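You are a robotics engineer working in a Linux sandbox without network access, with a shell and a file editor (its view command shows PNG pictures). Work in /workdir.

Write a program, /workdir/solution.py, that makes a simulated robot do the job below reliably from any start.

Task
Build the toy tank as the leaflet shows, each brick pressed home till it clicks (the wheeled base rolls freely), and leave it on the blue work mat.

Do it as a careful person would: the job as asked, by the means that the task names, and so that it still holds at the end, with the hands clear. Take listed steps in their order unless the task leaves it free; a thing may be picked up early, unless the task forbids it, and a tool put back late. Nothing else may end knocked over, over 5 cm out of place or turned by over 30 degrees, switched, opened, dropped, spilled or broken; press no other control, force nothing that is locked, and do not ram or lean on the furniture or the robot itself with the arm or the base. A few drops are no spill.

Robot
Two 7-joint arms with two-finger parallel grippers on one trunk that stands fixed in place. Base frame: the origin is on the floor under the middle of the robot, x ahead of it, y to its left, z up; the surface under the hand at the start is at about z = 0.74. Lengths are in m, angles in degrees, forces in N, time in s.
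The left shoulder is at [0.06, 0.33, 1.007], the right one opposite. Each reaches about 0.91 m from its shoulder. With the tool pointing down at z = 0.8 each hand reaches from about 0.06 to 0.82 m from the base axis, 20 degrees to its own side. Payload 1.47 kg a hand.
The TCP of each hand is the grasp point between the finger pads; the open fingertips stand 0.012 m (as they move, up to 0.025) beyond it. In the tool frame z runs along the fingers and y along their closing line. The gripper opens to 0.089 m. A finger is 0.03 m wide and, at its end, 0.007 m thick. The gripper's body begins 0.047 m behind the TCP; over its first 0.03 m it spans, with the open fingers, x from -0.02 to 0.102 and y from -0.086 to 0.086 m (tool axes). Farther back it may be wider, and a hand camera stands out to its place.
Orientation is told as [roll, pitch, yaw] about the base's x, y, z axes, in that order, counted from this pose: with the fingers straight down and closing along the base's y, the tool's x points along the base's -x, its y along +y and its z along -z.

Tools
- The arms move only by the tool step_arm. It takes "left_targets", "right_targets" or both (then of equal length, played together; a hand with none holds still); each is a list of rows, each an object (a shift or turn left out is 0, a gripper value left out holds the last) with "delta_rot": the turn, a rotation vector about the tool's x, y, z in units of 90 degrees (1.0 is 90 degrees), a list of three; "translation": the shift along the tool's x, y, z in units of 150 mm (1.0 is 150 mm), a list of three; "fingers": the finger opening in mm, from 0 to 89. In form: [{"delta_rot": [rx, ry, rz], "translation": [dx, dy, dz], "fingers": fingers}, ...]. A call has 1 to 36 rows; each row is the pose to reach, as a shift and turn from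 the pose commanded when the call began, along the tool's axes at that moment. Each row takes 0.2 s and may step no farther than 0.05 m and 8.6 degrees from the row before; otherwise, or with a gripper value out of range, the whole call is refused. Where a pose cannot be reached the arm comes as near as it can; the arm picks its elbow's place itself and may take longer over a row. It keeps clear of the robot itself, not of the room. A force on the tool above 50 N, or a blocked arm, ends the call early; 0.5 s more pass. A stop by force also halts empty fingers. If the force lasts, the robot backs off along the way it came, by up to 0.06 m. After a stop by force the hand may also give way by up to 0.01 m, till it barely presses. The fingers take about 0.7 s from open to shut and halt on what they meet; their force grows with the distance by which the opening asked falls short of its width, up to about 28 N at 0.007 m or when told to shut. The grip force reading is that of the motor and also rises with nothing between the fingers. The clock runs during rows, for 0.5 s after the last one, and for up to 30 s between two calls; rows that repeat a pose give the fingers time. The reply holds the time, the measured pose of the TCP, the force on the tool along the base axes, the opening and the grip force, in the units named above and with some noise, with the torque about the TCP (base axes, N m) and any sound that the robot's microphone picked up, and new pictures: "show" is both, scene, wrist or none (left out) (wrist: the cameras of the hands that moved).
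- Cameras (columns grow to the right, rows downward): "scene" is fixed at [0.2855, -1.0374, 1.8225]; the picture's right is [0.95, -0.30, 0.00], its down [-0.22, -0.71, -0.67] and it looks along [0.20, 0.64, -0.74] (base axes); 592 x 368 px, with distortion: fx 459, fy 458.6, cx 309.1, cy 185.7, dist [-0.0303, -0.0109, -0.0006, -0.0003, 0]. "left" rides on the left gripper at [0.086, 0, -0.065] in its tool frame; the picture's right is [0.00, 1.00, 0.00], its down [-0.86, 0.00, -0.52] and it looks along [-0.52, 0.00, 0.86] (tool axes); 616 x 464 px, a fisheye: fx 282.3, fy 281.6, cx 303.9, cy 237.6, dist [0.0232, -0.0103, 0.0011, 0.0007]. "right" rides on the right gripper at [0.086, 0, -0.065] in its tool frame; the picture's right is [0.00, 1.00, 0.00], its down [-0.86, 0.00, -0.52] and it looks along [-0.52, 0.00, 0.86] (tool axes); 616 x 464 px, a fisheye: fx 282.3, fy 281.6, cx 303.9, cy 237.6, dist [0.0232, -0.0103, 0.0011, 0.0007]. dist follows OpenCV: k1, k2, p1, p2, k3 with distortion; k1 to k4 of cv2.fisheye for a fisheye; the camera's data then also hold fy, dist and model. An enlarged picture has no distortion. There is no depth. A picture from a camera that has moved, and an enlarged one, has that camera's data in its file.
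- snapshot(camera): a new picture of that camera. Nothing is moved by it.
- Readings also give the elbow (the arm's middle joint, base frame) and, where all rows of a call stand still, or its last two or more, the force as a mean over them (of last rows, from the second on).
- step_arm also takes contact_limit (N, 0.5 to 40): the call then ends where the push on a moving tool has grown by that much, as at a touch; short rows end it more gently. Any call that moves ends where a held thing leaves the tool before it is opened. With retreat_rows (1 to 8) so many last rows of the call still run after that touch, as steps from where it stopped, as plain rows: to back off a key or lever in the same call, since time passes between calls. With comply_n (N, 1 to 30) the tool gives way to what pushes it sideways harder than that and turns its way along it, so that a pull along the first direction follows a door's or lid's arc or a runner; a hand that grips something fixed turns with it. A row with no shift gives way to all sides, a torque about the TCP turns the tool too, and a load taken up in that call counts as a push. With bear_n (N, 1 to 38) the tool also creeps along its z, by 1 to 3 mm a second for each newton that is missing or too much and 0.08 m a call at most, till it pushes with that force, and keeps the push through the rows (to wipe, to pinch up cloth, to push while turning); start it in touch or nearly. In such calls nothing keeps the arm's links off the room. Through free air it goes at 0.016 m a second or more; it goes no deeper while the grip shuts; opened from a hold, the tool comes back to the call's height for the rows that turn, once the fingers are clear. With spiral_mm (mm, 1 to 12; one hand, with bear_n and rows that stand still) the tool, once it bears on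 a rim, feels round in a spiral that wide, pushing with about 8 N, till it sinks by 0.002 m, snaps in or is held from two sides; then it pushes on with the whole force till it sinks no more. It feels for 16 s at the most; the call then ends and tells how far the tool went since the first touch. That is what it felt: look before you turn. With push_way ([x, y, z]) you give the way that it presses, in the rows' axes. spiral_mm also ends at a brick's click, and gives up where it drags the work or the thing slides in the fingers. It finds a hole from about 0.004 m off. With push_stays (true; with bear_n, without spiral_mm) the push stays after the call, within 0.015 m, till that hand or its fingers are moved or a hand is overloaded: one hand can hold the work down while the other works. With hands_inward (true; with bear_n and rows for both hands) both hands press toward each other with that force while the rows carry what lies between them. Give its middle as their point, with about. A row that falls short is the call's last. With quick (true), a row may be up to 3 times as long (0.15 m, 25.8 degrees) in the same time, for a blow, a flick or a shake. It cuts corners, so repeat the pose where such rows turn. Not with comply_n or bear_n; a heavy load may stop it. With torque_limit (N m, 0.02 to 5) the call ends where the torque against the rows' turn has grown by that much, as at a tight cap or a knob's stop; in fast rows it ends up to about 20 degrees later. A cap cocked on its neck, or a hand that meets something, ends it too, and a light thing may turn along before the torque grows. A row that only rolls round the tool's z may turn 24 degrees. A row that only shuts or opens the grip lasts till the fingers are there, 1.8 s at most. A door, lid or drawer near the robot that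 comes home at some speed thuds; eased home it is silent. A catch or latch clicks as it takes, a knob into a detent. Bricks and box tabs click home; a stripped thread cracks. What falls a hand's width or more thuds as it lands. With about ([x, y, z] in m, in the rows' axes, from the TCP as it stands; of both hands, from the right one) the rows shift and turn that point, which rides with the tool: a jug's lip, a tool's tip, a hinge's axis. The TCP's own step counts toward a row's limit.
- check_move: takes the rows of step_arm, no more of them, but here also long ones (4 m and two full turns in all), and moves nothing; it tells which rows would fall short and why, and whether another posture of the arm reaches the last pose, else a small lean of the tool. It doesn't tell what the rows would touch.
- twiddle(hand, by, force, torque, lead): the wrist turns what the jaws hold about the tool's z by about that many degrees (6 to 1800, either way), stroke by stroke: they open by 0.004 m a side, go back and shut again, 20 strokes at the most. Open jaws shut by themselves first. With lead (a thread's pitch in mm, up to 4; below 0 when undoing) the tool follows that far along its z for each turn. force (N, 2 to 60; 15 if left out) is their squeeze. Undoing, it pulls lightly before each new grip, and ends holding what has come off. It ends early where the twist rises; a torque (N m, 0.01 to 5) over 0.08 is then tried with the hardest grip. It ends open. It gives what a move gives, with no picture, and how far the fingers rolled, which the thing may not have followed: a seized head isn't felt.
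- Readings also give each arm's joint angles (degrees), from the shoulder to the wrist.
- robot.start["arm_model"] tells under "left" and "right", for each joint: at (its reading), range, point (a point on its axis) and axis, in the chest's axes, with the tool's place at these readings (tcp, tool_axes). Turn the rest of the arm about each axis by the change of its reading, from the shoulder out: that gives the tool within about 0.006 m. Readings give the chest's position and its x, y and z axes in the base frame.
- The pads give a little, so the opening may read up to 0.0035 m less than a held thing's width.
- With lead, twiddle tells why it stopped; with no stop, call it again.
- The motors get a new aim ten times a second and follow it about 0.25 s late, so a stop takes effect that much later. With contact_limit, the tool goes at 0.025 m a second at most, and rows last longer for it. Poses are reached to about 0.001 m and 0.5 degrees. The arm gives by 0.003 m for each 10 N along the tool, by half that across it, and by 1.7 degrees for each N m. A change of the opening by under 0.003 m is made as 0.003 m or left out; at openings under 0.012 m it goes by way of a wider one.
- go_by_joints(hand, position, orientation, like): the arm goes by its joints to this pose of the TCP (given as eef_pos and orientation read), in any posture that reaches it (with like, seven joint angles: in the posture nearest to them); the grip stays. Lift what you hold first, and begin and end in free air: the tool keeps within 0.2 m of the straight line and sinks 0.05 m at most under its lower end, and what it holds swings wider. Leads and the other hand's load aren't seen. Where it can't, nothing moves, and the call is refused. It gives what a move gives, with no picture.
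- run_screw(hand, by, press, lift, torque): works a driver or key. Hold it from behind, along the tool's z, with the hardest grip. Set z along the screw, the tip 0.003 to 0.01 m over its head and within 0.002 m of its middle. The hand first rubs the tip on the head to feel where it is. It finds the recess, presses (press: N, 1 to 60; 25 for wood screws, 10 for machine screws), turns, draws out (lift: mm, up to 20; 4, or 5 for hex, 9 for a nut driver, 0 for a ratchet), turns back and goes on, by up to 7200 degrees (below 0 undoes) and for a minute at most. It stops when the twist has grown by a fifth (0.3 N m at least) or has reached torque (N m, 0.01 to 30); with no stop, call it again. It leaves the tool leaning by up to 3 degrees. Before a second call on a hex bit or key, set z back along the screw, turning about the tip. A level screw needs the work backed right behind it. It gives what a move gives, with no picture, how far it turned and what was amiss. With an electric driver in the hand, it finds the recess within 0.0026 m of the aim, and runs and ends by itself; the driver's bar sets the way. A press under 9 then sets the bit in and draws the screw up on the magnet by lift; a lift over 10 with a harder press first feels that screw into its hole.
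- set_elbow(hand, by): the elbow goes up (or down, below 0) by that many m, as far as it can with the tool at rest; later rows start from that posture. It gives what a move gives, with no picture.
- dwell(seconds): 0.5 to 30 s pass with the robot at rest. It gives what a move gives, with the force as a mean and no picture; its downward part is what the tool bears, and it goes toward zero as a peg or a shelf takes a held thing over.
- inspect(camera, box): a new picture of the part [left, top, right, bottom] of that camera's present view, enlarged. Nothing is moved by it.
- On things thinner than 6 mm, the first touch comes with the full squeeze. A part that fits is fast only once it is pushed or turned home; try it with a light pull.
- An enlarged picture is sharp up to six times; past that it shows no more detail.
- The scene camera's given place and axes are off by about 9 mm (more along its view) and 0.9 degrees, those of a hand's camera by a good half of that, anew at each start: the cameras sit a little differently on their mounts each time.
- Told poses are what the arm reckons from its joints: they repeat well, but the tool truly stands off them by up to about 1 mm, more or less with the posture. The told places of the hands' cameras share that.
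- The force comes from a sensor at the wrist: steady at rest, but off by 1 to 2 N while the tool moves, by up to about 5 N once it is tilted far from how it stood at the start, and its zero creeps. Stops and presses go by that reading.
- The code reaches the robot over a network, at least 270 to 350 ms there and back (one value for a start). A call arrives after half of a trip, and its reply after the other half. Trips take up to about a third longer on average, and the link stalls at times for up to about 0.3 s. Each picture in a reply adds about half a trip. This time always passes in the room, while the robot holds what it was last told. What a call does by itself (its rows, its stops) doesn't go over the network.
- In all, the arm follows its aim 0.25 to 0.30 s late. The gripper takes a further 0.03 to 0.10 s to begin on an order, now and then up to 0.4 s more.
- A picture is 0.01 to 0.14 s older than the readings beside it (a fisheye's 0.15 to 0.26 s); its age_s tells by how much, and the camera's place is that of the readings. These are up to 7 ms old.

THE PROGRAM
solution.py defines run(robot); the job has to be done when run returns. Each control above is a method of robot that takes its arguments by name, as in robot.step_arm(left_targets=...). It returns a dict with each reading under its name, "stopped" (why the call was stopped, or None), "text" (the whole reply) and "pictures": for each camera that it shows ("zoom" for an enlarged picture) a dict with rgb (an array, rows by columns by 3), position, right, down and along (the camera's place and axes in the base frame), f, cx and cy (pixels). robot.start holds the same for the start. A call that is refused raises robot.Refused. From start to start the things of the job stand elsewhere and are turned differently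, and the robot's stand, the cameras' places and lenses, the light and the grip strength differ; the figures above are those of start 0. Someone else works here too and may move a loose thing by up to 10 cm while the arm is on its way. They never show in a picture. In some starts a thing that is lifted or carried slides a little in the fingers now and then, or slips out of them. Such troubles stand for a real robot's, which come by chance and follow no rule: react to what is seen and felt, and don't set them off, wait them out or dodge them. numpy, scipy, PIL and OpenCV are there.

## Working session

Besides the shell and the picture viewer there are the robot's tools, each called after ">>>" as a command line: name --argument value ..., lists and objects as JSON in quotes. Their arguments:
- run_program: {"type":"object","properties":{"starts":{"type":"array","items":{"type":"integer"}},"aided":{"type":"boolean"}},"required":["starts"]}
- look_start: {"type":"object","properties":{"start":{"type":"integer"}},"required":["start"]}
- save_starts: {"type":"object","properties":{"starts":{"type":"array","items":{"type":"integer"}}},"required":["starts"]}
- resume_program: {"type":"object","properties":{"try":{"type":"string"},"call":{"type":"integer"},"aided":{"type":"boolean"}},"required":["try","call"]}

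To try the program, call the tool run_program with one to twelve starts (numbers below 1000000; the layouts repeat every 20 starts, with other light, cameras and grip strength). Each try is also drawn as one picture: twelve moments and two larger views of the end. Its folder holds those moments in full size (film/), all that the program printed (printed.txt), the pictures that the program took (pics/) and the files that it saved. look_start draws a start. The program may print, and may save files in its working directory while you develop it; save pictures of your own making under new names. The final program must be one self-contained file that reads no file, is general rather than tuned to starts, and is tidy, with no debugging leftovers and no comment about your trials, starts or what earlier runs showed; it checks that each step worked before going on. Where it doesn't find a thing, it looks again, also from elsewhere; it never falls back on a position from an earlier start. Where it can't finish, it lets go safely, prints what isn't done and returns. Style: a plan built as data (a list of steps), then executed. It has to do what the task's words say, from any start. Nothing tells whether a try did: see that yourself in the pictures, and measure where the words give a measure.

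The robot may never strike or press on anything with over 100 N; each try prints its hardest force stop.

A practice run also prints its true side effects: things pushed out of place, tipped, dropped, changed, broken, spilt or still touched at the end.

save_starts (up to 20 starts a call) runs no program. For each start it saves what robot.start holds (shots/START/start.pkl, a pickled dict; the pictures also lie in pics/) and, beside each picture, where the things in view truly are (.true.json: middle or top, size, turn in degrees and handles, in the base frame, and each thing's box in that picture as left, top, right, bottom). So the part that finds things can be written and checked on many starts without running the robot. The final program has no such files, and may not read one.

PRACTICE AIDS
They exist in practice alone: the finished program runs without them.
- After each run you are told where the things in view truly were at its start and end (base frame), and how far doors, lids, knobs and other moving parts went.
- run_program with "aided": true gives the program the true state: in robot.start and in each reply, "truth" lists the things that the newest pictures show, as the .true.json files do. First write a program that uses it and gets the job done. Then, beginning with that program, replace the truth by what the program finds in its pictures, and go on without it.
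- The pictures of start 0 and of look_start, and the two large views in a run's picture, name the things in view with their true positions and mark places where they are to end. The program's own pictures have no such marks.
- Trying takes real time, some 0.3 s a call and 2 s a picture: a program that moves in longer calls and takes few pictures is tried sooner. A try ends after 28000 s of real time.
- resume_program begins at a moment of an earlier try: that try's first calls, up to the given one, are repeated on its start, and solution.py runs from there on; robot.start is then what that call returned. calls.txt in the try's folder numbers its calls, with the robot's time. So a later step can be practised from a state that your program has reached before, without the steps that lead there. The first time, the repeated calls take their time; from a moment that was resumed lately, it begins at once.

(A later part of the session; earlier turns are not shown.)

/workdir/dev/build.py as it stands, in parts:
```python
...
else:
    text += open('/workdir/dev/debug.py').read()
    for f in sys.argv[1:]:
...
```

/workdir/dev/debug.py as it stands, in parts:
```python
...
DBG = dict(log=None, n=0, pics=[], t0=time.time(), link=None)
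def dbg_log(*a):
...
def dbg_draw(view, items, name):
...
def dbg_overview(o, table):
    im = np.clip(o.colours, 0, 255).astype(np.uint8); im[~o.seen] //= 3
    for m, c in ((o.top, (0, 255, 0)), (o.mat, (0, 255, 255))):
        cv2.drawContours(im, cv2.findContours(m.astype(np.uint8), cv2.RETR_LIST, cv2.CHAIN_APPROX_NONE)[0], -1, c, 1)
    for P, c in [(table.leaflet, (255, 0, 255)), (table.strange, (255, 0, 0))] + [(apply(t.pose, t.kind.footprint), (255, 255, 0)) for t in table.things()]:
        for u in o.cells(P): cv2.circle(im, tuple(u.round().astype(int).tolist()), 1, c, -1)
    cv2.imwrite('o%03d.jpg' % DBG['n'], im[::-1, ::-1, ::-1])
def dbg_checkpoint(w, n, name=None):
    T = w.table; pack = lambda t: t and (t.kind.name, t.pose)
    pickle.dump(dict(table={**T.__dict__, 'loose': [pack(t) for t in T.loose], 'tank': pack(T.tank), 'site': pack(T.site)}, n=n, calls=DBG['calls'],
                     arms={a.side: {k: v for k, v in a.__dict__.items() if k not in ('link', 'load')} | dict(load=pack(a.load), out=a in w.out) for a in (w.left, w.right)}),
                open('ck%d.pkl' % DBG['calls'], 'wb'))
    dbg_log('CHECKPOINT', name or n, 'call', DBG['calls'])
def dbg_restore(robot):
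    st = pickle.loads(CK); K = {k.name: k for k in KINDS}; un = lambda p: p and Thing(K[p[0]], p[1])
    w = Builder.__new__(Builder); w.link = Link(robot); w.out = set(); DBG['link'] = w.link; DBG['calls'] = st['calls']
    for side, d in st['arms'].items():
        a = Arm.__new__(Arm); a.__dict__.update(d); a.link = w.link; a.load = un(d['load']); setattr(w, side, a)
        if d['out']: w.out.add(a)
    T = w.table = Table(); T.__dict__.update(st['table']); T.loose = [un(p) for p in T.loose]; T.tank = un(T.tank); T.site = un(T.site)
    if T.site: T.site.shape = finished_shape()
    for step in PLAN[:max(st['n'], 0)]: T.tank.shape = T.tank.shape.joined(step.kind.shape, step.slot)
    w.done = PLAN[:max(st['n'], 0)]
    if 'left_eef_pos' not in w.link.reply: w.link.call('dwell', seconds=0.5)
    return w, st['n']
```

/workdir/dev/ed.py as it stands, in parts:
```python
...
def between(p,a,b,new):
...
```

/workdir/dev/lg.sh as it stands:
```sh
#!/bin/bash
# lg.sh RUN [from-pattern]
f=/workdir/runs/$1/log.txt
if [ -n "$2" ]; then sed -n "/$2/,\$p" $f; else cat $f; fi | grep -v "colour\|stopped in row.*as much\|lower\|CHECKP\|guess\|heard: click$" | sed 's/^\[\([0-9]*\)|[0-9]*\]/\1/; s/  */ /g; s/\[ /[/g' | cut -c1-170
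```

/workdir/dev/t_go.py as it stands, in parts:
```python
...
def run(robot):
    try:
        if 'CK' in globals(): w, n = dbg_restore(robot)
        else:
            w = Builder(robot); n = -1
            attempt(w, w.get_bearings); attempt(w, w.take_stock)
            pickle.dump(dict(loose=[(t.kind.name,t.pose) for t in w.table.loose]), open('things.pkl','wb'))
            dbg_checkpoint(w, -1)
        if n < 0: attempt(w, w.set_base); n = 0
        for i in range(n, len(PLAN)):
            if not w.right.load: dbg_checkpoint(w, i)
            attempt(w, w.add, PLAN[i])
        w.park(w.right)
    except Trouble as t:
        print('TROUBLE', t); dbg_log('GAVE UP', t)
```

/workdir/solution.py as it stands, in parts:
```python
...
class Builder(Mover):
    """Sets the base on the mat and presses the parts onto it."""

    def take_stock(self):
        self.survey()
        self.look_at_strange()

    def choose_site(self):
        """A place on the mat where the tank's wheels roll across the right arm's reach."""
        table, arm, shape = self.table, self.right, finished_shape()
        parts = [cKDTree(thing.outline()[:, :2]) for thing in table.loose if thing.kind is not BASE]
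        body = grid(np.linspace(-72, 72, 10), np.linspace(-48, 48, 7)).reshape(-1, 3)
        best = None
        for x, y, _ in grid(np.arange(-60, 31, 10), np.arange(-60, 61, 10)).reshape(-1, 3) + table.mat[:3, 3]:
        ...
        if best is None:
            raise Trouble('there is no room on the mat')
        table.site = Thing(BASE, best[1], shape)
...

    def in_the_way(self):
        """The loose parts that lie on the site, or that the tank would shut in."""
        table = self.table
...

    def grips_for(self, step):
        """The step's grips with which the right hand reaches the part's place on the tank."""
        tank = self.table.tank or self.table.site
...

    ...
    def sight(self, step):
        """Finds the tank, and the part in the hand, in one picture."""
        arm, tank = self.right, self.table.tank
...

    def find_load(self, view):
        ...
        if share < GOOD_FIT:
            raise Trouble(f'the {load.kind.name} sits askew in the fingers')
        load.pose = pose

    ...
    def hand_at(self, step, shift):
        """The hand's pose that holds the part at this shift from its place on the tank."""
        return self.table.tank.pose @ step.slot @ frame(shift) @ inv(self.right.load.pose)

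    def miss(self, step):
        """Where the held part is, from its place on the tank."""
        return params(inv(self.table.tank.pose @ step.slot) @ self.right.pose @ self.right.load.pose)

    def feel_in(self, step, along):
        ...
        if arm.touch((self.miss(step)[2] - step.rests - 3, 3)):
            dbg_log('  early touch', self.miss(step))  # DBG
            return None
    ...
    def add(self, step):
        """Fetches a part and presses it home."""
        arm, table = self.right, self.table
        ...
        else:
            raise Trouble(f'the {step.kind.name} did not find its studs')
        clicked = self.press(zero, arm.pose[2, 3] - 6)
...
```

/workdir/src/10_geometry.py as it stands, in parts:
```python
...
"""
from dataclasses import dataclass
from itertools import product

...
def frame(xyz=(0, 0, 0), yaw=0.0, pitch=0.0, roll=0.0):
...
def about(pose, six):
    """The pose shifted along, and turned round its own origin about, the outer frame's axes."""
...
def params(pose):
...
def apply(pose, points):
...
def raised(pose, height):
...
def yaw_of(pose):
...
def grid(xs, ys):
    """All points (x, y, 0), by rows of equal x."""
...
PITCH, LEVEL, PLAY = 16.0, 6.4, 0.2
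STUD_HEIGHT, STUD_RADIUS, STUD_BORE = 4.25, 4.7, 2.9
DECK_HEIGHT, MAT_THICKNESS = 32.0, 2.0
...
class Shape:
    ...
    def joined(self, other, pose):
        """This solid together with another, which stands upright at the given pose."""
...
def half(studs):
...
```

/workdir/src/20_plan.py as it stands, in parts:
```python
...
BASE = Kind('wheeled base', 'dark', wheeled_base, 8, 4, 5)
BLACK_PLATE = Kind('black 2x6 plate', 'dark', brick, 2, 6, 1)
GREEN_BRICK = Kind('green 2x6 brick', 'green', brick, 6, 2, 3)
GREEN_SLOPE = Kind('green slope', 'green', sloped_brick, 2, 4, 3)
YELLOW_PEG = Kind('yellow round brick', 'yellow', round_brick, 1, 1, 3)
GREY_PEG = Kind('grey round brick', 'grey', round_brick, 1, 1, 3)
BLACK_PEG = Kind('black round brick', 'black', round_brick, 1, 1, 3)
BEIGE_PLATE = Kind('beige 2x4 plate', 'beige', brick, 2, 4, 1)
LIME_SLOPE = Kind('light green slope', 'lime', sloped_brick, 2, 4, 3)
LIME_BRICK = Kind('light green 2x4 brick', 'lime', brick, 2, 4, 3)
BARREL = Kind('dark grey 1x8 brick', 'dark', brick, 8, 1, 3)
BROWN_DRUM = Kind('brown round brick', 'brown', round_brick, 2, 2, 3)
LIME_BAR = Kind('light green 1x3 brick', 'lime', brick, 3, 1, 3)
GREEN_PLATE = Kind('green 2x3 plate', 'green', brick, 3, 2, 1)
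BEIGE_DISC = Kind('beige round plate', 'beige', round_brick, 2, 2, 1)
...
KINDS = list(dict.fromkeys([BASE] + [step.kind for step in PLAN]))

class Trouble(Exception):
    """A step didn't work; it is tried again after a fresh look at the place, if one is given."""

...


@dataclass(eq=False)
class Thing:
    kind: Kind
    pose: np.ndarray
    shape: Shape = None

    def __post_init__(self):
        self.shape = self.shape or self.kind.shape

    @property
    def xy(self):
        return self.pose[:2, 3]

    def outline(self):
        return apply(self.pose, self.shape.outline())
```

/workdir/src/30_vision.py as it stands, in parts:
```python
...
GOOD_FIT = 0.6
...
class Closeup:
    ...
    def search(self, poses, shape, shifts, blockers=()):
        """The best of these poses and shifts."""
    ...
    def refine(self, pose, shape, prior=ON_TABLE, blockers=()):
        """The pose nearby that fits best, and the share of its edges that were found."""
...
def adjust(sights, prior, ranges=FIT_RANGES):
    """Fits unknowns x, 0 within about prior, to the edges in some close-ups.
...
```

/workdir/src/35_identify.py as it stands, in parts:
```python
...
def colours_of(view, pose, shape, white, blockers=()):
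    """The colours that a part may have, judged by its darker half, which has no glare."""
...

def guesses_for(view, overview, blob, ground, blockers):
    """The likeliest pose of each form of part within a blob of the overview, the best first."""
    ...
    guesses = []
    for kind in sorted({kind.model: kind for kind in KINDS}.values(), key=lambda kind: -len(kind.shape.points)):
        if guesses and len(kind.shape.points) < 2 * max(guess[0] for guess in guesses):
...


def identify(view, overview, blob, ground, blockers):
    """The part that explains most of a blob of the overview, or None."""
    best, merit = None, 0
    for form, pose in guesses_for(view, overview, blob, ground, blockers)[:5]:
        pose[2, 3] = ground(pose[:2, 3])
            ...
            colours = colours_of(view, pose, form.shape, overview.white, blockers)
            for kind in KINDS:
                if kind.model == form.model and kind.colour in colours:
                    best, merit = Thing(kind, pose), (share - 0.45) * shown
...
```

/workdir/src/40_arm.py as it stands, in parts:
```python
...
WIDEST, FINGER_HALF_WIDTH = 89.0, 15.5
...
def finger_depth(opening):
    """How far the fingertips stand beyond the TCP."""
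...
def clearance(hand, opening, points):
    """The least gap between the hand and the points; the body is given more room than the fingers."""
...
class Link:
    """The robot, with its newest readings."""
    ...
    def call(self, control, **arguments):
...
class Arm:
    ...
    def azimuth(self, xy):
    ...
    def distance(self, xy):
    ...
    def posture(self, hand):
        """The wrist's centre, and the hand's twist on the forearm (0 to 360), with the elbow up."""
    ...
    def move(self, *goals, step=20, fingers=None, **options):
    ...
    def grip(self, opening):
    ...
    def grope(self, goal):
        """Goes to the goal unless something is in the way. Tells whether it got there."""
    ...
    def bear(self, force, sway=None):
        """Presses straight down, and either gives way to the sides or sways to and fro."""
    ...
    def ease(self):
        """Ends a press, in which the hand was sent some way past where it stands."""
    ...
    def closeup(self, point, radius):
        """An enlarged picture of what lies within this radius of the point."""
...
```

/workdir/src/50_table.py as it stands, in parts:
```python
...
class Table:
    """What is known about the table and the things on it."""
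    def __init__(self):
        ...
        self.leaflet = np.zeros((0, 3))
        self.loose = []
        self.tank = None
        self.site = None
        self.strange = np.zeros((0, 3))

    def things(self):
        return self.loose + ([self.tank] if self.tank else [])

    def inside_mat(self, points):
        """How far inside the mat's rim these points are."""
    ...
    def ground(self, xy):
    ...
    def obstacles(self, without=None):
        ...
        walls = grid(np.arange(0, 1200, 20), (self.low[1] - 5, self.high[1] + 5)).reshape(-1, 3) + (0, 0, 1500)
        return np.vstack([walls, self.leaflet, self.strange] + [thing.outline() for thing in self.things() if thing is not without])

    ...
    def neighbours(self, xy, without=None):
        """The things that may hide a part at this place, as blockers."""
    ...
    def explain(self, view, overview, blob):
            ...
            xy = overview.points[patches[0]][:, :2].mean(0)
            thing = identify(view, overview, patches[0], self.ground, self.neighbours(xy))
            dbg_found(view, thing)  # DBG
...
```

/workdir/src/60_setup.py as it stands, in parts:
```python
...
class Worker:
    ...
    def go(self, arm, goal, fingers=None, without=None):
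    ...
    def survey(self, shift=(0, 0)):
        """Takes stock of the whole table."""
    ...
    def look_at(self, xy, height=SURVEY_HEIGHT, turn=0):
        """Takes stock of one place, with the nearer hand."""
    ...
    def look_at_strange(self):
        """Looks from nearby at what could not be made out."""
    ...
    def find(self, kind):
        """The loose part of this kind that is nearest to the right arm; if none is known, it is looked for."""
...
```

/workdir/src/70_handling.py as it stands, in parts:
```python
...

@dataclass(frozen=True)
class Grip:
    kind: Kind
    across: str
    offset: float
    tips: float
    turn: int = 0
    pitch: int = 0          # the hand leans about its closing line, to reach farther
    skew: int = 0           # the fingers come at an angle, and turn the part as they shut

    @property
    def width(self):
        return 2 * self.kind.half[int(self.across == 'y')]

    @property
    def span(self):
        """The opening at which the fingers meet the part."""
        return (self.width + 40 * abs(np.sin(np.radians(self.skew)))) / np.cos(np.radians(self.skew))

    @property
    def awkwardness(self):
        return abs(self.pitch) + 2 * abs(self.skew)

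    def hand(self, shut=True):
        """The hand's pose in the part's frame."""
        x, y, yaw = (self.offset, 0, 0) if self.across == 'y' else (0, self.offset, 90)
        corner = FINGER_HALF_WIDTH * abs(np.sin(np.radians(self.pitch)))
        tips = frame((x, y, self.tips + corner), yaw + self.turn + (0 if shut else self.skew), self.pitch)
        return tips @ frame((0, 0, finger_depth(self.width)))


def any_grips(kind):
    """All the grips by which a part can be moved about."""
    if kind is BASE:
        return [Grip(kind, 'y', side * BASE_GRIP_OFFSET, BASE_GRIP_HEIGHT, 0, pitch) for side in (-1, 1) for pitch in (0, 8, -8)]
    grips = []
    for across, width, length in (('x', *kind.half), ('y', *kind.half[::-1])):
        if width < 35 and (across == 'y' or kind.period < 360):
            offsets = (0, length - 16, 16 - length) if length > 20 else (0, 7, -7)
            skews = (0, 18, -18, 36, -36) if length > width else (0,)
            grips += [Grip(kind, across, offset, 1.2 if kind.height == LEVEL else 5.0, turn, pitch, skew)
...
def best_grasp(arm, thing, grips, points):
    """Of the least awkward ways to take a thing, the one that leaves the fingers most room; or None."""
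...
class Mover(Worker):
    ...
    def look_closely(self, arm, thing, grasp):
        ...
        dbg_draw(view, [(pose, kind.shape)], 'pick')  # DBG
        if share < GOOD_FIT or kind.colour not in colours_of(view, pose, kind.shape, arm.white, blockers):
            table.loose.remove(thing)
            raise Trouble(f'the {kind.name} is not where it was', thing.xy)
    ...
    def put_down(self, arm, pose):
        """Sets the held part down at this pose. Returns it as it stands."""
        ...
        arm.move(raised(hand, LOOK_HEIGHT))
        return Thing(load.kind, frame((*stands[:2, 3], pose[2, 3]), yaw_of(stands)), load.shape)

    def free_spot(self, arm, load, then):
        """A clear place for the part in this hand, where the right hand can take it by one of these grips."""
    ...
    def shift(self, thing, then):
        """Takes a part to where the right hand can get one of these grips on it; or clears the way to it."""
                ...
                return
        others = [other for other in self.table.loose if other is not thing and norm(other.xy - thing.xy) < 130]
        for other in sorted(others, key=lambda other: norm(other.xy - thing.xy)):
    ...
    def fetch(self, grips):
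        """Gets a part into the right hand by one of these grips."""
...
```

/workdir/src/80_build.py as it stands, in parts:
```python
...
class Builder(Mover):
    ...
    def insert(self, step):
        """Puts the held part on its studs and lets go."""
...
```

>>> resume_program --try "026_start11" --call 293

```text
start 11: the program ran to its end; ended at 676 s after 70 calls; force stops 0; side effects: none; picture: runs/028_start11/film.png
truly, at the start (base frame, m): blue work mat top [0.5, -0.2, 0.742], turned -90.0 degrees; dark grey wheeled base middle [0.564, -0.53, 0.758], turned -167.0 degrees; black two-by-six building plate middle [0.545, 0.016, 0.745], turned 56.0 degrees; black two-by-six building plate middle [0.368, -0.116, 0.747], turned 6.0 degrees; black two-by-six building plate middle [0.534, -0.409, 0.745], turned 137.0 degrees; green two-by-six brick middle [0.6, 0.202, 0.752], turned 79.0 degrees; green two-by-six brick middle [0.509, 0.191, 0.752], turned -149.0 degrees; yellow round brick middle [0.449, -0.052, 0.752], turned -163.0 degrees; yellow round brick middle [0.306, -0.648, 0.752], turned 117.0 degrees; green two-by-four sloped brick middle [0.449, 0.072, 0.752], turned 108.0 degrees; beige two-by-four building plate middle [0.37, -0.588, 0.745], turned 42.0 degrees; grey round brick middle [0.33, -0.275, 0.752], turned 164.0 degrees; light green two-by-four sloped brick middle [0.526, -0.672, 0.752], turned 45.0 degrees; light green two-by-four brick middle [0.454, 0.32, 0.752], turned 143.0 degrees; brown round brick middle [0.443, -0.675, 0.752], turned -173.0 degrees; dark grey one-by-eight brick middle [0.321, -0.446, 0.752], turned 68.0 degrees
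truly, at the end (base frame, m): blue work mat top [0.5, -0.2, 0.742], turned -90.0 degrees; dark grey wheeled base middle [0.464, -0.198, 0.76], turned -73.0 degrees; black two-by-six building plate middle [0.478, -0.244, 0.779], turned 17.0 degrees; black two-by-six building plate middle [0.464, -0.198, 0.779], turned 17.0 degrees; black two-by-six building plate middle [0.45, -0.152, 0.779], turned -163.0 degrees; green two-by-six brick middle [0.49, -0.173, 0.792], turned 107.0 degrees; green two-by-six brick middle [0.429, -0.192, 0.792], turned -73.0 degrees; yellow round brick middle [0.449, -0.052, 0.752], turned -163.0 degrees; yellow round brick middle [0.306, -0.648, 0.752], turned 117.0 degrees; green two-by-four sloped brick middle [0.478, -0.244, 0.792], turned -73.0 degrees; beige two-by-four building plate middle [0.37, -0.588, 0.745], turned 42.0 degrees; grey round brick middle [0.33, -0.275, 0.752], turned 164.0 degrees; light green two-by-four sloped brick middle [0.526, -0.672, 0.752], turned 45.0 degrees; light green two-by-four brick middle [0.454, 0.32, 0.752], turned 143.0 degrees; brown round brick middle [0.443, -0.675, 0.752], turned -173.0 degrees; dark grey one-by-eight brick middle [0.321, -0.446, 0.752], turned 68.0 degrees
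TROUBLE the yellow round brick is not where it was
```

```bash
cd /workdir && dev/lg.sh 028_start11 | grep -v "table touch\|gripped\|close look" | head -230
```

```text
527 STEP 5 green slope
527 fetch green slope [449.46 74.12] 180 79.60 7.46
530 TROUBLE the green slope is not where it was
540 found 3 ('green slope', array([424.81, 127.91, 739.96]), np.float64(98.3))
540 STEP 5 green slope
540 fetch green slope [424.81 127.91] 180 79.60 7.57
569 load [-0.25 0.02 0.01] [-0.01 -0.56 0.05] 0.83
569 load [-0.13 0.02 -0.03] [-0.01 -0.87 0.05] 0.85
569 tank [-1.05 -0.51 0.09 -0. 0. -0.18] 0.84
577 lined [0.17 -0.21 5.61 -0.29 -0.14 -0.11] [0.2 0.5 0.5]
579 touch [0.23 -0.02 4.01 -0.29 -0.14 -0.21] [-0.27 -1.9 5. ] 0
584 sway [-0.05 0.07 3.81 -0.29 -0.14 -0.11] [-0.37 -1.88 5.3 ] 0
586 bear 7 [-0.03 0.16 3.81 -0.29 -0.14 -0.11] [-0.15 -1.84 5.3 ] 0
588 bear 10 [-0.03 0.21 3.61 -0.19 -0.14 -0.11] [-0.2 -2.03 9.2 ] 0
590 bear 13 [0.26 0.17 3.51 -0.09 -0.14 -0.11] [-0.29 -2.32 12.3 ] 0
591 bear 16 [0.33 0.09 3.41 0.01 -0.14 -0.1 ] [-0.43 -0.71 13.5 ] 0
593 bear 20 [0.38 0.15 3.22 0.21 -0.04 -0.1 ] [-0.43 -1.75 19.2 ] 0
595 bear 24 [-0.31 0.49 0.22 0.31 0.06 -0. ] [-0.37 -2.92 23.5 ] 1
597 eased [0.01 0.46 0.22 0.21 0.06 -0. ] [-0.39 -0.93 6.4 ]
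600 tank [-0.67 -0.08 0.19 -0. 0. 0.02] 0.86
600 check [0. 0. -0.11 -0.24 0.8 0. ] 0.87
600 STEP 6 yellow round brick
600 fetch yellow round brick [306.88 -648.72] 180 31.60 7.45
605 TROUBLE the yellow round brick is not where it was
612 found 9 ('yellow round brick', array([306.37, -648.16, 740.53]), np.float64(0.0))
612 STEP 6 yellow round brick
612 fetch yellow round brick [306.37 -648.16] 180 31.60 7.45
617 TROUBLE the yellow round brick is not where it was
624 found 12 ('yellow round brick', array([306.54, -647.96, 740.5 ]), np.float64(0.0))
624 STEP 6 yellow round brick
624 fetch yellow round brick [306.54 -647.96] 180 31.60 7.45
630 TROUBLE the yellow round brick is not where it was
637 found 15 ('yellow round brick', array([306.16, -648.02, 740.5 ]), np.float64(-0.0))
637 STEP 6 yellow round brick
637 fetch yellow round brick [306.16 -648.02] 180 31.60 7.45
643 TROUBLE the yellow round brick is not where it was
649 found 18 ('yellow round brick', array([306.36, -647.96, 740.49]), np.float64(0.0))
649 STEP 6 yellow round brick
649 fetch yellow round brick [306.36 -647.96] 180 31.60 7.45
655 TROUBLE the yellow round brick is not where it was
662 found 21 ('yellow round brick', array([306.47, -648.13, 740.48]), np.float64(0.0))
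662 STEP 6 yellow round brick
662 fetch yellow round brick [306.47 -648.13] 180 31.60 7.45
668 TROUBLE the yellow round brick is not where it was
675 found 24 ('yellow round brick', array([306.6 , -648.03, 740.51]), np.float64(0.0))
675 GAVE UP the yellow round brick is not where it was
```

```bash
cd /workdir && grep -A2 "close look yellow" runs/028_start11/log.txt | head -8; python dev/raw.py 2 520 $(ls runs/028_start11/v*pick.jpg | sed -n '3,4p')
```

```text
[605|66]   close look yellow round brick [ 0.45 -1.8   0.07  0.03 -0.09  3.  ] 0.79
[605|66]       colour [0.715, 0.252, 0.003]
[605|66] TROUBLE the yellow round brick is not where it was
--
[617|75]   close look yellow round brick [ 0.19 -0.79  0.05  0.03 -0.05  3.  ] 0.70
[617|75]       colour [0.708, 0.262, 0.003]
[617|75] TROUBLE the yellow round brick is not where it was
--
```

View /tmp/m.png

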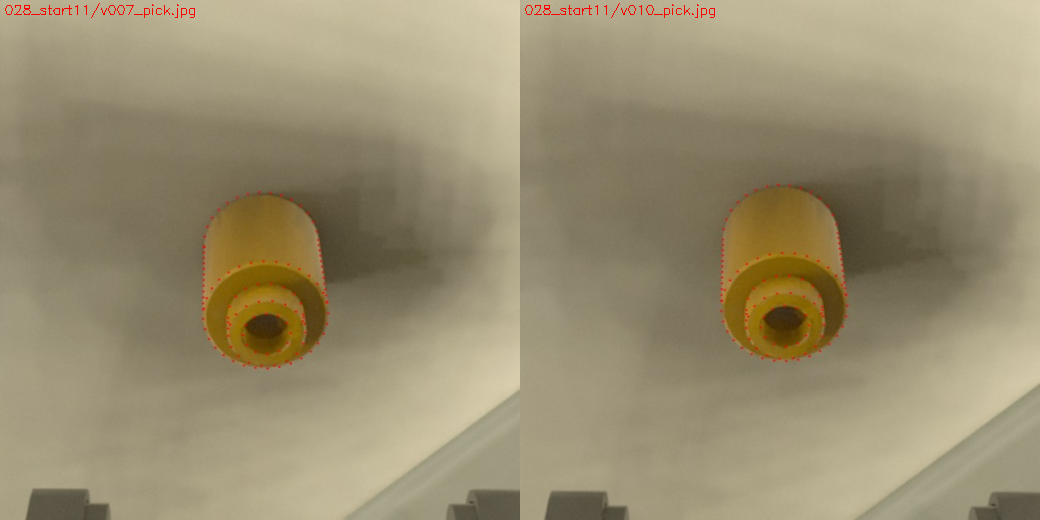

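```bash
cd /workdir && python - <<'EOF'
import sys; sys.path.insert(0,'dev'); from ed import *
sub('70_handling.py', """        if share < GOOD_FIT or kind.colour not in colours_of(view, pose, kind.shape, arm.white, blockers):
""", """        colours_of(view, pose, kind.shape, arm.white, blockers)  # DBG
        if share < GOOD_FIT:
""")
EOF
grep CHECKP runs/028_start11/log.txt | tail -2; ls runs/028_start11/ck*
```

```text
[569|30] CHECKPOINT h05 call 310
[600|63] CHECKPOINT 6 call 327
runs/028_start11/ck293.pkl
runs/028_start11/ck310.pkl
runs/028_start11/ck327.pkl
```

```bash
cd /workdir && python dev/build.py runs/028_start11/ck327.pkl dev/t_go.py
```

```text
(no output)
```

>>> resume_program --try "028_start11" --call 327

```text
start 11: the program ran to its end; ended at 835 s after 118 calls; force stops 0; side effects: none; picture: runs/029_start11/film.png
truly, at the start (base frame, m): blue work mat top [0.5, -0.2, 0.742], turned -90.0 degrees; dark grey wheeled base middle [0.564, -0.53, 0.758], turned -167.0 degrees; black two-by-six building plate middle [0.545, 0.016, 0.745], turned 56.0 degrees; black two-by-six building plate middle [0.368, -0.116, 0.747], turned 6.0 degrees; black two-by-six building plate middle [0.534, -0.409, 0.745], turned 137.0 degrees; green two-by-six brick middle [0.6, 0.202, 0.752], turned 79.0 degrees; green two-by-six brick middle [0.509, 0.191, 0.752], turned -149.0 degrees; yellow round brick middle [0.449, -0.052, 0.752], turned -163.0 degrees; yellow round brick middle [0.306, -0.648, 0.752], turned 117.0 degrees; green two-by-four sloped brick middle [0.449, 0.072, 0.752], turned 108.0 degrees; beige two-by-four building plate middle [0.37, -0.588, 0.745], turned 42.0 degrees; grey round brick middle [0.33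, -0.275, 0.752], turned 164.0 degrees; light green two-by-four sloped brick middle [0.526, -0.672, 0.752], turned 45.0 degrees; light green two-by-four brick middle [0.454, 0.32, 0.752], turned 143.0 degrees; brown round brick middle [0.443, -0.675, 0.752], turned -173.0 degrees; dark grey one-by-eight brick middle [0.321, -0.446, 0.752], turned 68.0 degrees
truly, at the end (base frame, m): blue work mat top [0.5, -0.2, 0.742], turned -90.0 degrees; dark grey wheeled base middle [0.457, -0.13, 0.76], turned -84.0 degrees; black two-by-six building plate middle [0.462, -0.178, 0.779], turned 6.0 degrees; black two-by-six building plate middle [0.457, -0.13, 0.779], turned 6.0 degrees; black two-by-six building plate middle [0.453, -0.082, 0.779], turned -174.0 degrees; green two-by-six brick middle [0.488, -0.111, 0.792], turned 96.0 degrees; green two-by-six brick middle [0.424, -0.117, 0.792], turned -84.0 degrees; yellow round brick middle [0.589, -0.185, 0.754], turned 161.0 degrees; yellow round brick middle [0.423, -0.19, 0.792], turned 167.0 degrees; green two-by-four sloped brick middle [0.462, -0.178, 0.792], turned -84.0 degrees; beige two-by-four building plate middle [0.37, -0.588, 0.745], turned 42.0 degrees; grey round brick middle [0.33, -0.275, 0.752], turned 164.0 degrees; light green two-by-four sloped brick middle [0.526, -0.672, 0.752], turned 45.0 degrees; light green two-by-four brick middle [0.454, 0.32, 0.752], turned 143.0 degrees; brown round brick middle [0.443, -0.675, 0.752], turned -173.0 degrees; dark grey one-by-eight brick middle [0.321, -0.446, 0.752], turned 68.0 degrees
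TROUBLE the tank is not where it was
```

```bash
cd /workdir && dev/lg.sh 029_start11 | grep -v "table touch\|gripped\|close look" | head -260
```

```text
601 STEP 6 yellow round brick
601 fetch yellow round brick [306.88 -648.72] 180 31.60 7.45
619 load [0.71 -0. -0.01] [0. 0.08 -0. ] 0.80
619 load [0.44 0.08 -1.76] [-0. 5.31 -0. ] 0.84
619 tank [0.67 0.02 0.11 -0. -0. 0.07] 0.87
627 lined [-0.12 0.45 5.29 0.18 -0. 0.15] [0. 0.6 0.3]
628 touch [-0.12 0.45 3.19 0.18 -0. 0.15] [-0.38 0.12 1.4 ] 0
630 bear 7 [-0.27 0.53 -0.19 0.28 0.1 0.15] [-0.27 -1.9 6.2 ] 1
632 eased [-0.32 1.55 -0.21 0.18 -0. 0.25] [-0.26 0.5 1. ]
635 tank [-5.09 0.47 -0.01 0. -0. 1.09] 0.84
635 check [0. 0. -0.21 0.04 -0.12 -0. ] 0.87
635 STEP 7 yellow round brick
635 fetch yellow round brick [450.46 -49.46] 180 31.60 7.34
653 load [-1.77 -0.05 -0.01] [0. -0.02 0. ] 0.52
653 load [1.87 0.08 -3.86] [-0. 1.91 -0. ] 0.85
653 tank [0.2 -0.03 -0.11 -0. -0. 0.02] 0.88
660 lined [-0.15 0.52 5.47 0.01 0.3 -0.07] [0.3 0.5 0.6]
662 touch [0.13 1. 2.29 -0.09 0.3 -0.07] [-0.31 -0.63 4.3 ] 0
664 bear 7 [0.01 1.05 2.24 0.11 0.3 -0.07] [-0.19 0.06 5.8 ] 0
666 bear 10 [0.7 1.12 2.19 -0.09 0.3 -0.07] [-0.53 -1.61 9.7 ] 0
668 bear 13 [0.45 1.88 1.77 0.01 0.4 -0.08] [-0.47 -1.74 12.3 ] 0
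670 bear 16 [0.06 4.4 -0.2 0.31 0.4 -0.07] [-0.35 1.17 13.3 ] 0
672 bear 20 [-0.27 -0.8 -15.26 -0.29 0.4 -0.08] [-0.32 0.32 -0.7 ] 0
674 bear 24 [-0.63 0.62 -39.89 -0.19 0. -0.06] [-1.04 -1.24 6.1 ] 0
675 bear 28 [-0.5 1.76 -40.76 -0.29 0. -0.26] [-1.32 -3.04 25.2 ] 0
677 eased [-0.54 1.76 -40.71 -0.49 0. -0.16] [-1.52 0.5 5.5 ]
677 load [-5.34 -0.05 -0.01] [0. -0.08 -0. ] 0.49
677 load [-4.67 -0.04 0.63] [0. -3.1 -0. ] 0.48
677 TROUBLE the yellow round brick sits askew in the fingers
692 STEP 7 yellow round brick
692 fetch yellow round brick [573.32 -157.32] 180 31.60 7.31
708 load [1.25 0.13 -0.01] [-0.01 0.04 0. ] 0.74
708 load [1.87 0.18 -0.53] [-0.01 0.11 0. ] 0.75
708 tank [13.11 5.37 -0.01 0. -0. -1.42] 0.17
708 TROUBLE the tank is not where it was
716 reply right stopped in row 5 (right hand): the held thing left the tool; the commanded pose is now the measured one
716 TROUBLE in recovery the right hand was stopped: stopped in row 5 (right hand): the held thing left the tool; the commanded pose is now the measured one
716 STEP 7 yellow round brick
718 load [-4.5 -0. -0. ] [-0. 0. 0.] 0.00
718 load [-4.5 -0. -11. ] [0. -9. -0.] 0.00
718 TROUBLE the yellow round brick sits askew in the fingers
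718 LOST yellow round brick [532. -229.1 842.7]
723 found 11 None
723 found 12 ('yellow round brick', array([589.42, -198.34, 742.44]), np.float64(0.0))
723 STEP 7 yellow round brick
723 fetch yellow round brick [589.42 -198.34] 180 31.60 7.20
745 load [1.49 -0.1 -0.01] [0. 0.05 0. ] 0.68
745 load [2.09 0.12 -0.68] [-0. 0.35 0. ] 0.76
745 tank [-16.33 3.9 -0. -0. -0. -1.5 ] 0.17
745 TROUBLE the tank is not where it was
762 found 16 None
762 STEP 7 yellow round brick
762 fetch yellow round brick [574.3 -157.57] 180 31.60 7.31
781 load [1.33 0.08 -0.01] [-0. -0.02 0. ] 0.71
781 load [1.95 0.1 -0.74] [-0.01 0.44 0. ] 0.71
781 tank [-5.12 5.01 0. 0. 0. -1.45] 0.17
781 TROUBLE the tank is not where it was
797 found 20 None
797 STEP 7 yellow round brick
797 fetch yellow round brick [587.26 -185.89] 180 31.60 7.19
817 load [1.56 0.01 -0.01] [-0. -0.01 0. ] 0.79
817 load [2.02 0.06 -0.65] [-0.01 0.46 0. ] 0.77
817 tank [13.98 5.13 -0. 0. -0. -1.74] 0.16
817 TROUBLE the tank is not where it was
834 found 24 None
834 GAVE UP the tank is not where it was
```

```bash
cd /workdir
python - <<'EOF'
import sys; sys.path.insert(0,'dev'); from ed import *
sub('10_geometry.py', "from dataclasses import dataclass\n", "from copy import copy\nfrom dataclasses import dataclass\n")
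between('20_plan.py', "@dataclass(frozen=True)", "class Trouble", '''@dataclass(frozen=True)
class Step:
    panel: int                  # the leaflet's picture
    kind: Kind
    at: tuple                   # the part's middle, in studs from the tank's rear right corner
    level: int                  # plate heights over the deck
    studs: int                  # how many studs it goes onto
    across: str                 # the tank's axis along which the fingers close
    offset: float = 0.0         # the fingers' middle from the part's, along the other axis
    tips: float = 5.5           # the fingertips' height over the part's underside
    side: tuple = (0, 0)        # the free side to come from, where the part goes against another
    rests: float = STUD_HEIGHT  # the height at which the part rests while it is not lined up

    @property
    def slot(self):
        """The part's pose in the tank's frame."""
        return frame(((self.at[0] - 4) * PITCH, (self.at[1] - 3) * PITCH, DECK_HEIGHT + self.level * LEVEL))

    @property
    def force(self):
        """A push that is enough to send the part home."""
        return 5.0 + 3.0 * self.studs


PLAN = [
    Step(2, BLACK_PLATE, (4, 3), 0, 8, 'x', tips=2.5),
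    Step(2, BLACK_PLATE, (1, 3), 0, 8, 'x', tips=2.5),
    Step(2, BLACK_PLATE, (7, 3), 0, 8, 'x', tips=2.5),
    Step(3, GREEN_BRICK, (3, 1), 1, 8, 'y', offset=-6),
    Step(3, GREEN_BRICK, (3, 5), 1, 8, 'y', offset=-6),
    Step(4, GREEN_SLOPE, (7, 3), 1, 8, 'y', offset=2.5, side=(1, 0)),
    Step(4, YELLOW_PEG, (7.5, 0.5), 1, 1, 'x', offset=-10, side=(0, -1)),
    Step(4, YELLOW_PEG, (7.5, 5.5), 1, 1, 'x', offset=10, side=(0, 1)),
    Step(5, GREY_PEG, (6.5, 2.5), 4, 1, 'x'),
    Step(5, BEIGE_PLATE, (1, 3), 4, 4, 'x', tips=1.0),
    Step(6, LIME_SLOPE, (5, 3), 4, 4, 'y', offset=-4, side=(-1, 0)),
    Step(6, LIME_BRICK, (3, 3), 4, 4, 'y', side=(-1, 0), rests=LEVEL),
    Step(7, BROWN_DRUM, (1, 3), 5, 4, 'y', offset=-3, side=(-1, 0)),
    Step(7, BARREL, (6, 2.5), 7, 4, 'y', offset=-28, side=(1, 0)),
    Step(8, BLACK_PEG, (2.5, 1.5), 7, 1, 'x', offset=-10, side=(0, -1)),
    Step(8, LIME_BAR, (3.5, 3.5), 7, 3, 'x', offset=10, tips=12.0, side=(0, 1)),
    Step(9, GREEN_PLATE, (3.5, 3), 10, 6, 'y', offset=7, tips=1.0),
    Step(9, BLACK_PEG, (2.5, 1.5), 10, 1, 'x', offset=-10, side=(0, -1)),
    Step(10, BEIGE_DISC, (4, 3), 11, 4, 'y', offset=3, tips=1.0),
]


def tank_after(steps):
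    """The tank as it stands after these steps."""
    tank = copy(BASE)
    tank.name, tank.colour, tank.model, tank.period = 'tank', None, None, 360
    for step in steps:
        tank.shape = tank.shape.joined(step.kind.shape, step.slot)
    return tank


''')
between('20_plan.py', "@dataclass(eq=False)", None, '''@dataclass(eq=False)
class Thing:
    kind: Kind
    pose: np.ndarray

    @property
    def shape(self):
        return self.kind.shape

    @property
    def xy(self):
        return self.pose[:2, 3]

    def outline(self):
        return apply(self.pose, self.shape.outline())
''')
sub('35_identify.py', "def guesses_for(view, overview, blob, ground, blockers):", "def guesses_for(kinds, view, overview, blob, ground, blockers):")
sub('35_identify.py', "for kind in KINDS}.values()", "for kind in kinds}.values()")
sub('35_identify.py', "def identify(view, overview, blob, ground, blockers):", "def identify(kinds, view, overview, blob, ground, blockers):")
sub('35_identify.py', "in guesses_for(view,", "in guesses_for(kinds, view,")
sub('35_identify.py', """            for kind in KINDS:
                if kind.model == form.model and kind.colour in colours:""", """            for kind in kinds:
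                if kind.model == form.model and kind.colour in [*colours, None]:""")
sub('50_table.py', """        self.loose = []
        self.tank = None
        self.site = None
        self.strange = np.zeros((0, 3))

    def things(self):
        return self.loose + ([self.tank] if self.tank else [])
""", """        self.stock = [BASE] + [step.kind for step in PLAN]
        self.things = []
        self.site = None
        self.strange = np.zeros((0, 3))

    def lose(self, thing):
        \"\"\"Forgets a thing that has gone from its place, and keeps clear of where it may be.\"\"\"
        steps = np.arange(-150, 151, 15)
        self.things.remove(thing)
        self.strange = np.vstack([self.strange, grid(steps, steps).reshape(-1, 3) + (*thing.xy, thing.outline()[:, 2].max())])
""")
sub('50_table.py', "self.things()", "self.things", 0)
sub('50_table.py', "self.loose", "self.things", 0)
sub('50_table.py', "identify(view, overview", "identify(self.stock, view, overview")
for f in ('60_setup.py', '70_handling.py', '80_build.py'): sub(f, ".loose", ".things", 0)
sub('70_handling.py', ", yaw_of(stands)), load.shape)", ", yaw_of(stands)))")
s=open('/workdir/dev/debug.py').read()
s=s.replace("table.things()","table.things")
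i=s.index("def dbg_checkpoint")
s=s[:i]+'''def dbg_checkpoint(w, n, name=None):
    T = w.table; pack = lambda t: t and (t.kind.name, t.pose)
    pickle.dump(dict(table={**T.__dict__, 'things': [pack(t) for t in T.things], 'stock': None, 'site': pack(T.site)}, n=n, calls=DBG['calls'],
                     arms={a.side: {k: v for k, v in a.__dict__.items() if k not in ('link', 'load')} | dict(load=pack(a.load), out=a in w.out) for a in (w.left, w.right)}),
                open('ck%d.pkl' % DBG['calls'], 'wb'))
    dbg_log('CHECKPOINT', name or n, 'call', DBG['calls'])
def dbg_restore(robot):
    st = pickle.loads(CK); n = st['n']; K = {k.name: k for k in [BASE] + [s.kind for s in PLAN]}; K['tank'] = tank_after(PLAN[:max(n, 0)]); un = lambda p: p and Thing(K[p[0]], p[1])
    w = Builder.__new__(Builder); w.link = Link(robot); w.out = set(); DBG['link'] = w.link; DBG['calls'] = st['calls']
    for side, d in st['arms'].items():
        a = Arm.__new__(Arm); a.__dict__.update(d); a.link = w.link; a.load = un(d['load']); setattr(w, side, a)
        if d['out']: w.out.add(a)
    T = w.table = Table(); stock = T.stock; T.__dict__.update(st['table'])
    if 'loose' in st['table']: T.things = T.loose + ([('tank', T.tank[1])] if T.tank else []); del T.loose, T.tank
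    T.things = [un(p) for p in T.things]; T.site = T.site and Thing(tank_after(PLAN), T.site[1])
    T.stock = stock if n < 0 else [K['tank']] + [s.kind for s in PLAN[n:]]
    w.tank = next((t for t in T.things if t.kind is K['tank']), None); w.placed = None
    if 'left_eef_pos' not in w.link.reply: w.link.call('dwell', seconds=0.5)
    return w, n
'''
open('/workdir/dev/debug.py','w').write(s)
EOF
cat > src/80_build.py <<'EOF'


# --------------------------------------------------------------------------------------- building

SIGHT_HEIGHT = 31.0
FEEL_FORCE, FULL_FORCE = 4.0, 38.0
TRIES = 6


class Builder(Mover):
    """Sets the base on the mat and presses the parts onto it."""

    def __init__(self, robot):
        super().__init__(robot)
        self.tank = None
        self.placed = None

    def take_stock(self):
        self.survey()
        self.look_at_strange()

    def choose_site(self):
        """A place on the mat where the tank's wheels roll across the right arm's reach."""
        table, arm = self.table, self.right
        parts = [cKDTree(thing.outline()[:, :2]) for thing in table.things if thing.kind is not BASE]
        body = grid(np.linspace(-72, 72, 10), np.linspace(-48, 48, 7)).reshape(-1, 3)
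        best = None
        for x, y, _ in grid(np.arange(-60, 31, 10), np.arange(-60, 61, 10)).reshape(-1, 3) + table.mat[:3, 3]:
            for side in (-90, 90):
                pose = frame((x, y, table.height + MAT_THICKNESS), arm.azimuth((x, y)) + side)
                points = apply(pose, body)
                hands = [pose @ frame((along, 0, 55), yaw) for along in (-56, 56) for yaw in (0, -side + 180, 180)]
                if table.inside_mat(points).min() > 8 and min(clearance(hand, WIDEST, table.leaflet) for hand in hands) > 12:
                    gaps = np.array([part.query(points[:, :2])[0].min() for part in parts])
                    cost = (100 * (gaps < 15).sum() + 20 * (gaps < 60).sum() + 0.5 * abs(arm.distance((x, y)) - 440)
                            - min(table.inside_mat(points).min(), 18))
                    if best is None or cost < best[0]:
                        best = cost, pose
        if best is None:
            raise Trouble('there is no room on the mat')
        table.site = Thing(tank_after(PLAN), best[1])
        dbg_log('site', table.site.xy - table.mat[:2, 3], yaw_of(best[1]), self.right.distance(table.site.xy), best[0])  # DBG

    def in_the_way(self):
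        """The loose parts that lie on the site, or that the tank would shut in."""
        table = self.table
        outline = table.site.outline()
        site = cKDTree(outline[:, :2])
        found = []
        for thing in table.things:
            gap = site.query(thing.outline()[:, :2])[0].min()
            if thing.kind is not BASE and (gap < 15 or gap < 110 and not any(
                    best_grasp(arm, thing, any_grips(thing.kind), outline) for arm in (self.right, self.left))):
                found.append(thing)
        return found

    def grips_for(self, step):
        """The step's grips with which the right hand reaches the part's place on the tank."""
        slot = (self.tank or self.table.site).pose @ step.slot
        grips = [Grip(step.kind, step.across, step.offset, step.tips, turn) for turn in (0, 180)]
        return [grip for grip in grips if abs(self.right.posture(slot @ grip.hand())[1] - 180) < 140
                and clearance(slot @ grip.hand(), grip.width + 10, self.table.leaflet) > 0]

    def set_base(self):
        table, arm = self.table, self.right
        self.choose_site()
        for _ in range(8):
            for thing in self.in_the_way()[:1]:
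                self.shift(thing, self.grips_for(next(step for step in PLAN if step.kind is thing.kind)))
        self.fetch(any_grips(BASE))
        poses = [table.site.pose, table.site.pose @ frame(yaw=180)]
        pose = min(poses, key=lambda pose: abs(arm.posture(pose @ inv(arm.load.pose))[1] - arm.posture(arm.aim)[1]))
        self.tank = Thing(tank_after([]), self.put_down(arm, pose).pose @ inv(pose) @ table.site.pose)
        table.things.append(self.tank)
        table.stock[0] = self.tank.kind

    def sight(self, step):
        """Finds the tank, and the part in the hand, in one picture."""
        arm, tank = self.right, self.tank
        load, hand = arm.load, arm.pose
        middle = (tank.pose @ step.slot)[:3, 3] * 0.6 + apply(tank.pose, (0, 0, DECK_HEIGHT)) * 0.4
        view = arm.closeup(middle + (0, 0, 10), 80)
        self.find_load(view)
        self.find_tank(view, [(hand @ load.pose, load.shape)])
        dbg_draw(view, [(hand @ load.pose, load.shape), (tank.pose, tank.shape)], 'sight')  # DBG

    def find_load(self, view):
        """Finds the part in the fingers: where it was before or, if it has slid, higher or lower and leaning."""
        load = self.right.load
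        blockers = [(self.tank.pose, self.tank.shape)]
        twist = 0.02 if load.kind.peg else 3 if load.kind.round else 0.5

        def fit(pitch, slides, prior):
            shifts = np.array(list(product(np.arange(-4.5, 4.6, 0.75), [0], slides))) @ view.hand[:3, :3].T
            start = inv(view.hand) @ view.search([view.hand @ about(load.pose, (0, 0, 0, 0, pitch, 0))], load.shape, shifts, blockers)
            x, share = adjust([(view, load.shape, blockers, lambda x: (view.camera, view.hand @ about(start, x)))], prior)
            return share, about(start, x)

        unmoved = fit(0, [0], (3, 1, 0.25, 0.3, 1.5, twist))
        slid = max((fit(pitch, range(-11, 7), (3, 1, 3, 0.3, 3, twist)) for pitch in range(-9, 10, 3)), key=lambda fit: fit[0])
        for share, pose in (unmoved, slid): dbg_log('  load', pose[:3, 3] - load.pose[:3, 3], params(pose @ inv(load.pose))[3:], share)  # DBG
        share, pose = slid if slid[0] > unmoved[0] + 0.08 else unmoved
        if share < 0.5:
            raise Trouble(f'the {load.kind.name} sits askew in the fingers')
        load.pose = pose

    def find_tank(self, view, blockers=()):
        tank = self.tank
        blockers = [*blockers, *self.table.neighbours(tank.xy, tank)]
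        shifts = grid(np.arange(-24, 24.1, 1), np.arange(-6, 6.1, 1)).reshape(-1, 3) @ tank.pose[:3, :3].T
        pose = view.search([tank.pose @ frame(yaw=turn) for turn in (0, -1.5, 1.5, -3, 3)], tank.shape, shifts, blockers)
        pose, share = view.refine(pose, tank.shape, (9, 9, 0.25, 0.02, 0.02, 3), blockers)
        dbg_log('  tank', params(inv(tank.pose) @ pose), share)  # DBG
        if share < 0.5:
            self.table.lose(tank)
            raise Trouble('the tank is not where it was', tank.xy)
        tank.pose = frame((*pose[:2, 3], self.table.ground(pose[:2, 3])), yaw_of(pose))

    def hand_at(self, step, shift):
        """The hand's pose that holds the part at this shift from its place on the tank."""
        return self.tank.pose @ step.slot @ frame(shift) @ inv(self.right.load.pose)

    def miss(self, step):
        """Where the held part is, from its place on the tank."""
        return params(inv(self.tank.pose @ step.slot) @ self.right.pose @ self.right.load.pose)

    def line_up(self, step, along):
        """Lowers the part to just over its studs, and tells whether the way was free."""
        arm = self.right
        aside = np.array([along, 0, 0]) + (*np.multiply(step.side, 1.5), 0)
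        for height in (22, 14, step.rests + 3):
            if not arm.grope(self.hand_at(step, aside + (0, 0, height))):
                dbg_log('  early touch', self.miss(step))  # DBG
                return False
            dbg_log('    lower', self.miss(step), arm.force)  # DBG
        arm.grope(self.hand_at(step, (along, 0, step.rests + 2)))
        dbg_log('    lined', self.miss(step), arm.force)  # DBG
        return True

    def seat(self, step):
        """Presses the held part onto its studs, and tells whether it went onto them."""
        arm, clicks = self.right, self.right.clicks
        across = self.tank.pose[:3, 1]
        heights = []
        for force, sway in ((FEEL_FORCE, None), (FEEL_FORCE, 1.2 * across), (0.7 * step.force, None), (step.force, None)):
            arm.bear(force, sway)
            heights.append(self.miss(step)[2])
            dbg_log('    bear', force, self.miss(step), arm.force @ self.tank.pose[:3, :3], arm.clicks - clicks)  # DBG
            if arm.clicks > clicks or heights[-1] < -3:
                break
        arm.ease()
        dbg_log('  eased', self.miss(step), arm.force @ self.tank.pose[:3, :3])  # DBG
        if arm.clicks > clicks:
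            return True
        if heights[0] - heights[-1] < 0.4 + 0.03 * step.force:
            arm.load.pose = raised(arm.load.pose, step.rests - heights[0])
            return False
        self.sight(step)
        dbg_log('  seen', self.miss(step))  # DBG
        return self.miss(step)[2] < 3.2

    def insert(self, step):
        """Puts the held part on its studs and lets go."""
        arm = self.right
        above = (*np.multiply(step.side, 3), SIGHT_HEIGHT)
        self.go(arm, self.hand_at(step, above))
        dbg_checkpoint(self, PLAN.index(step), 'h%02d' % PLAN.index(step))  # DBG
        for along in (0, 0, 0.35, -0.35, 0, 0.7, -0.7):
            self.sight(step)
            if self.line_up(step, along) and self.seat(step):
                arm.load, self.placed = None, step
                arm.grip(arm.opening + 9)
                arm.move(raised(arm.aim, 32))
                return
            arm.move(raised(arm.aim, 6), self.hand_at(step, above))
        raise Trouble(f'the {step.kind.name} did not find its studs')

    def gap(self, step):
        """How far the part on the tank stands above its place."""
        tank, shape = self.tank, step.kind.shape
        view = self.right.closeup((tank.pose @ step.slot)[:3, 3], 80)
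        self.find_tank(view, [(tank.pose @ step.slot, shape)])
        slot, blockers = tank.pose @ step.slot, [(tank.pose, tank.shape)]
        pose = view.search([slot], shape, np.outer(np.arange(-1, 6, 0.5), (0, 0, 1)), blockers)
        pose, share = view.refine(pose, shape, (0.02, 0.02, 3, 1, 1, 0.02), blockers)
        dbg_log('  check', params(inv(slot) @ pose), share)  # DBG
        dbg_draw(view, [(pose, shape), (tank.pose, tank.shape)], 'check')  # DBG
        return pose[2, 3] - slot[2, 3]

    def push_home(self, step):
        """Presses on the part's studs with the shut fingers."""
        arm, tank, kind = self.right, self.tank, step.kind
        top = tank.pose @ step.slot @ frame((0, 0, kind.height + STUD_HEIGHT + finger_depth(0)))
        x = -8 if kind.period == 360 else -np.clip(step.slot[0, 3] / 12, -3, 3) * (kind.half[0] > 10)
        y = step.offset if kind.peg else 0
        hand = frame(apply(top, (x, y, 0)), yaw_of(arm.aim))
        arm.move(raised(hand, 12), fingers=0)
        arm.grip(0)
        arm.move(raised(hand, 6))
        clicks = arm.clicks
        for force in (4, 9) if kind.peg else (4, 12, 20, 26, 32, 38):
            arm.bear(force)
            dbg_log('    push', force, params(inv(hand) @ arm.pose), arm.force @ tank.pose[:3, :3], arm.clicks - clicks)  # DBG
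            if arm.clicks > clicks:
                break
        arm.ease()
        arm.move(raised(hand, 30), fingers=50)

    def add(self, step):
        """Fetches a part and presses it home."""
        arm, table = self.right, self.table
        dbg_log('STEP', PLAN.index(step), step.kind.name)  # DBG
        self.tank = self.find(self.tank.kind)
        clicks = arm.clicks
        if not arm.load:
            self.fetch(self.grips_for(step))
        self.insert(step)
        if self.gap(step) > 0.6 or arm.clicks == clicks:
            self.push_home(step)
            self.gap(step)
        if arm.clicks == clicks:
            dbg_log('NO CLICK')  # DBG
        table.stock.remove(step.kind)
        table.stock[0] = self.tank.kind = tank_after(PLAN[:PLAN.index(step) + 1])

    def recover(self, trouble):
        """Frees the hands after a trouble, and looks at where it happened."""
        places = [] if trouble.place is None else [trouble.place]
        for arm in list(self.out):
            for _ in range(3):
                try:
                    if arm.load and arm.opening < 8:
                        dbg_log('LOST', arm.load.kind.name, arm.pose[:3, 3])  # DBG
                        arm.load = None
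                        places.append(arm.pose[:2, 3])
                    arm.aim = arm.pose
                    arm.move(raised(arm.aim, max(self.table.height + 85 - arm.aim[2, 3], 0)))
                    if arm.load:
                        self.table.things.append(self.put_down(arm, self.free_spot(arm, arm.load, any_grips(arm.load.kind))))
                    break
                except Trouble as again:
                    dbg_log('TROUBLE while freeing', again)  # DBG
        for place in places:
            self.look_at(place)
EOF
sed -i 's/w.table.loose/w.table.things/' dev/t_go.py
python - <<'EOF'
import sys; sys.path.insert(0,'/workdir/dev'); from ed import *
sub('70_handling.py', "if other is not thing and norm(other.xy - thing.xy) < 130]", "if other is not thing and other.kind.model and norm(other.xy - thing.xy) < 130]")
EOF
grep CHECKP runs/029_start11/log.txt | head -4
```

```text
[601|64] CHECKPOINT 6 call 327
[619|76] CHECKPOINT h06 call 335
[635|94] CHECKPOINT 7 call 346
[653|106] CHECKPOINT h07 call 354
```

```bash
cd /workdir && python dev/build.py runs/029_start11/ck354.pkl dev/t_go.py
```

```text
(no output)
```

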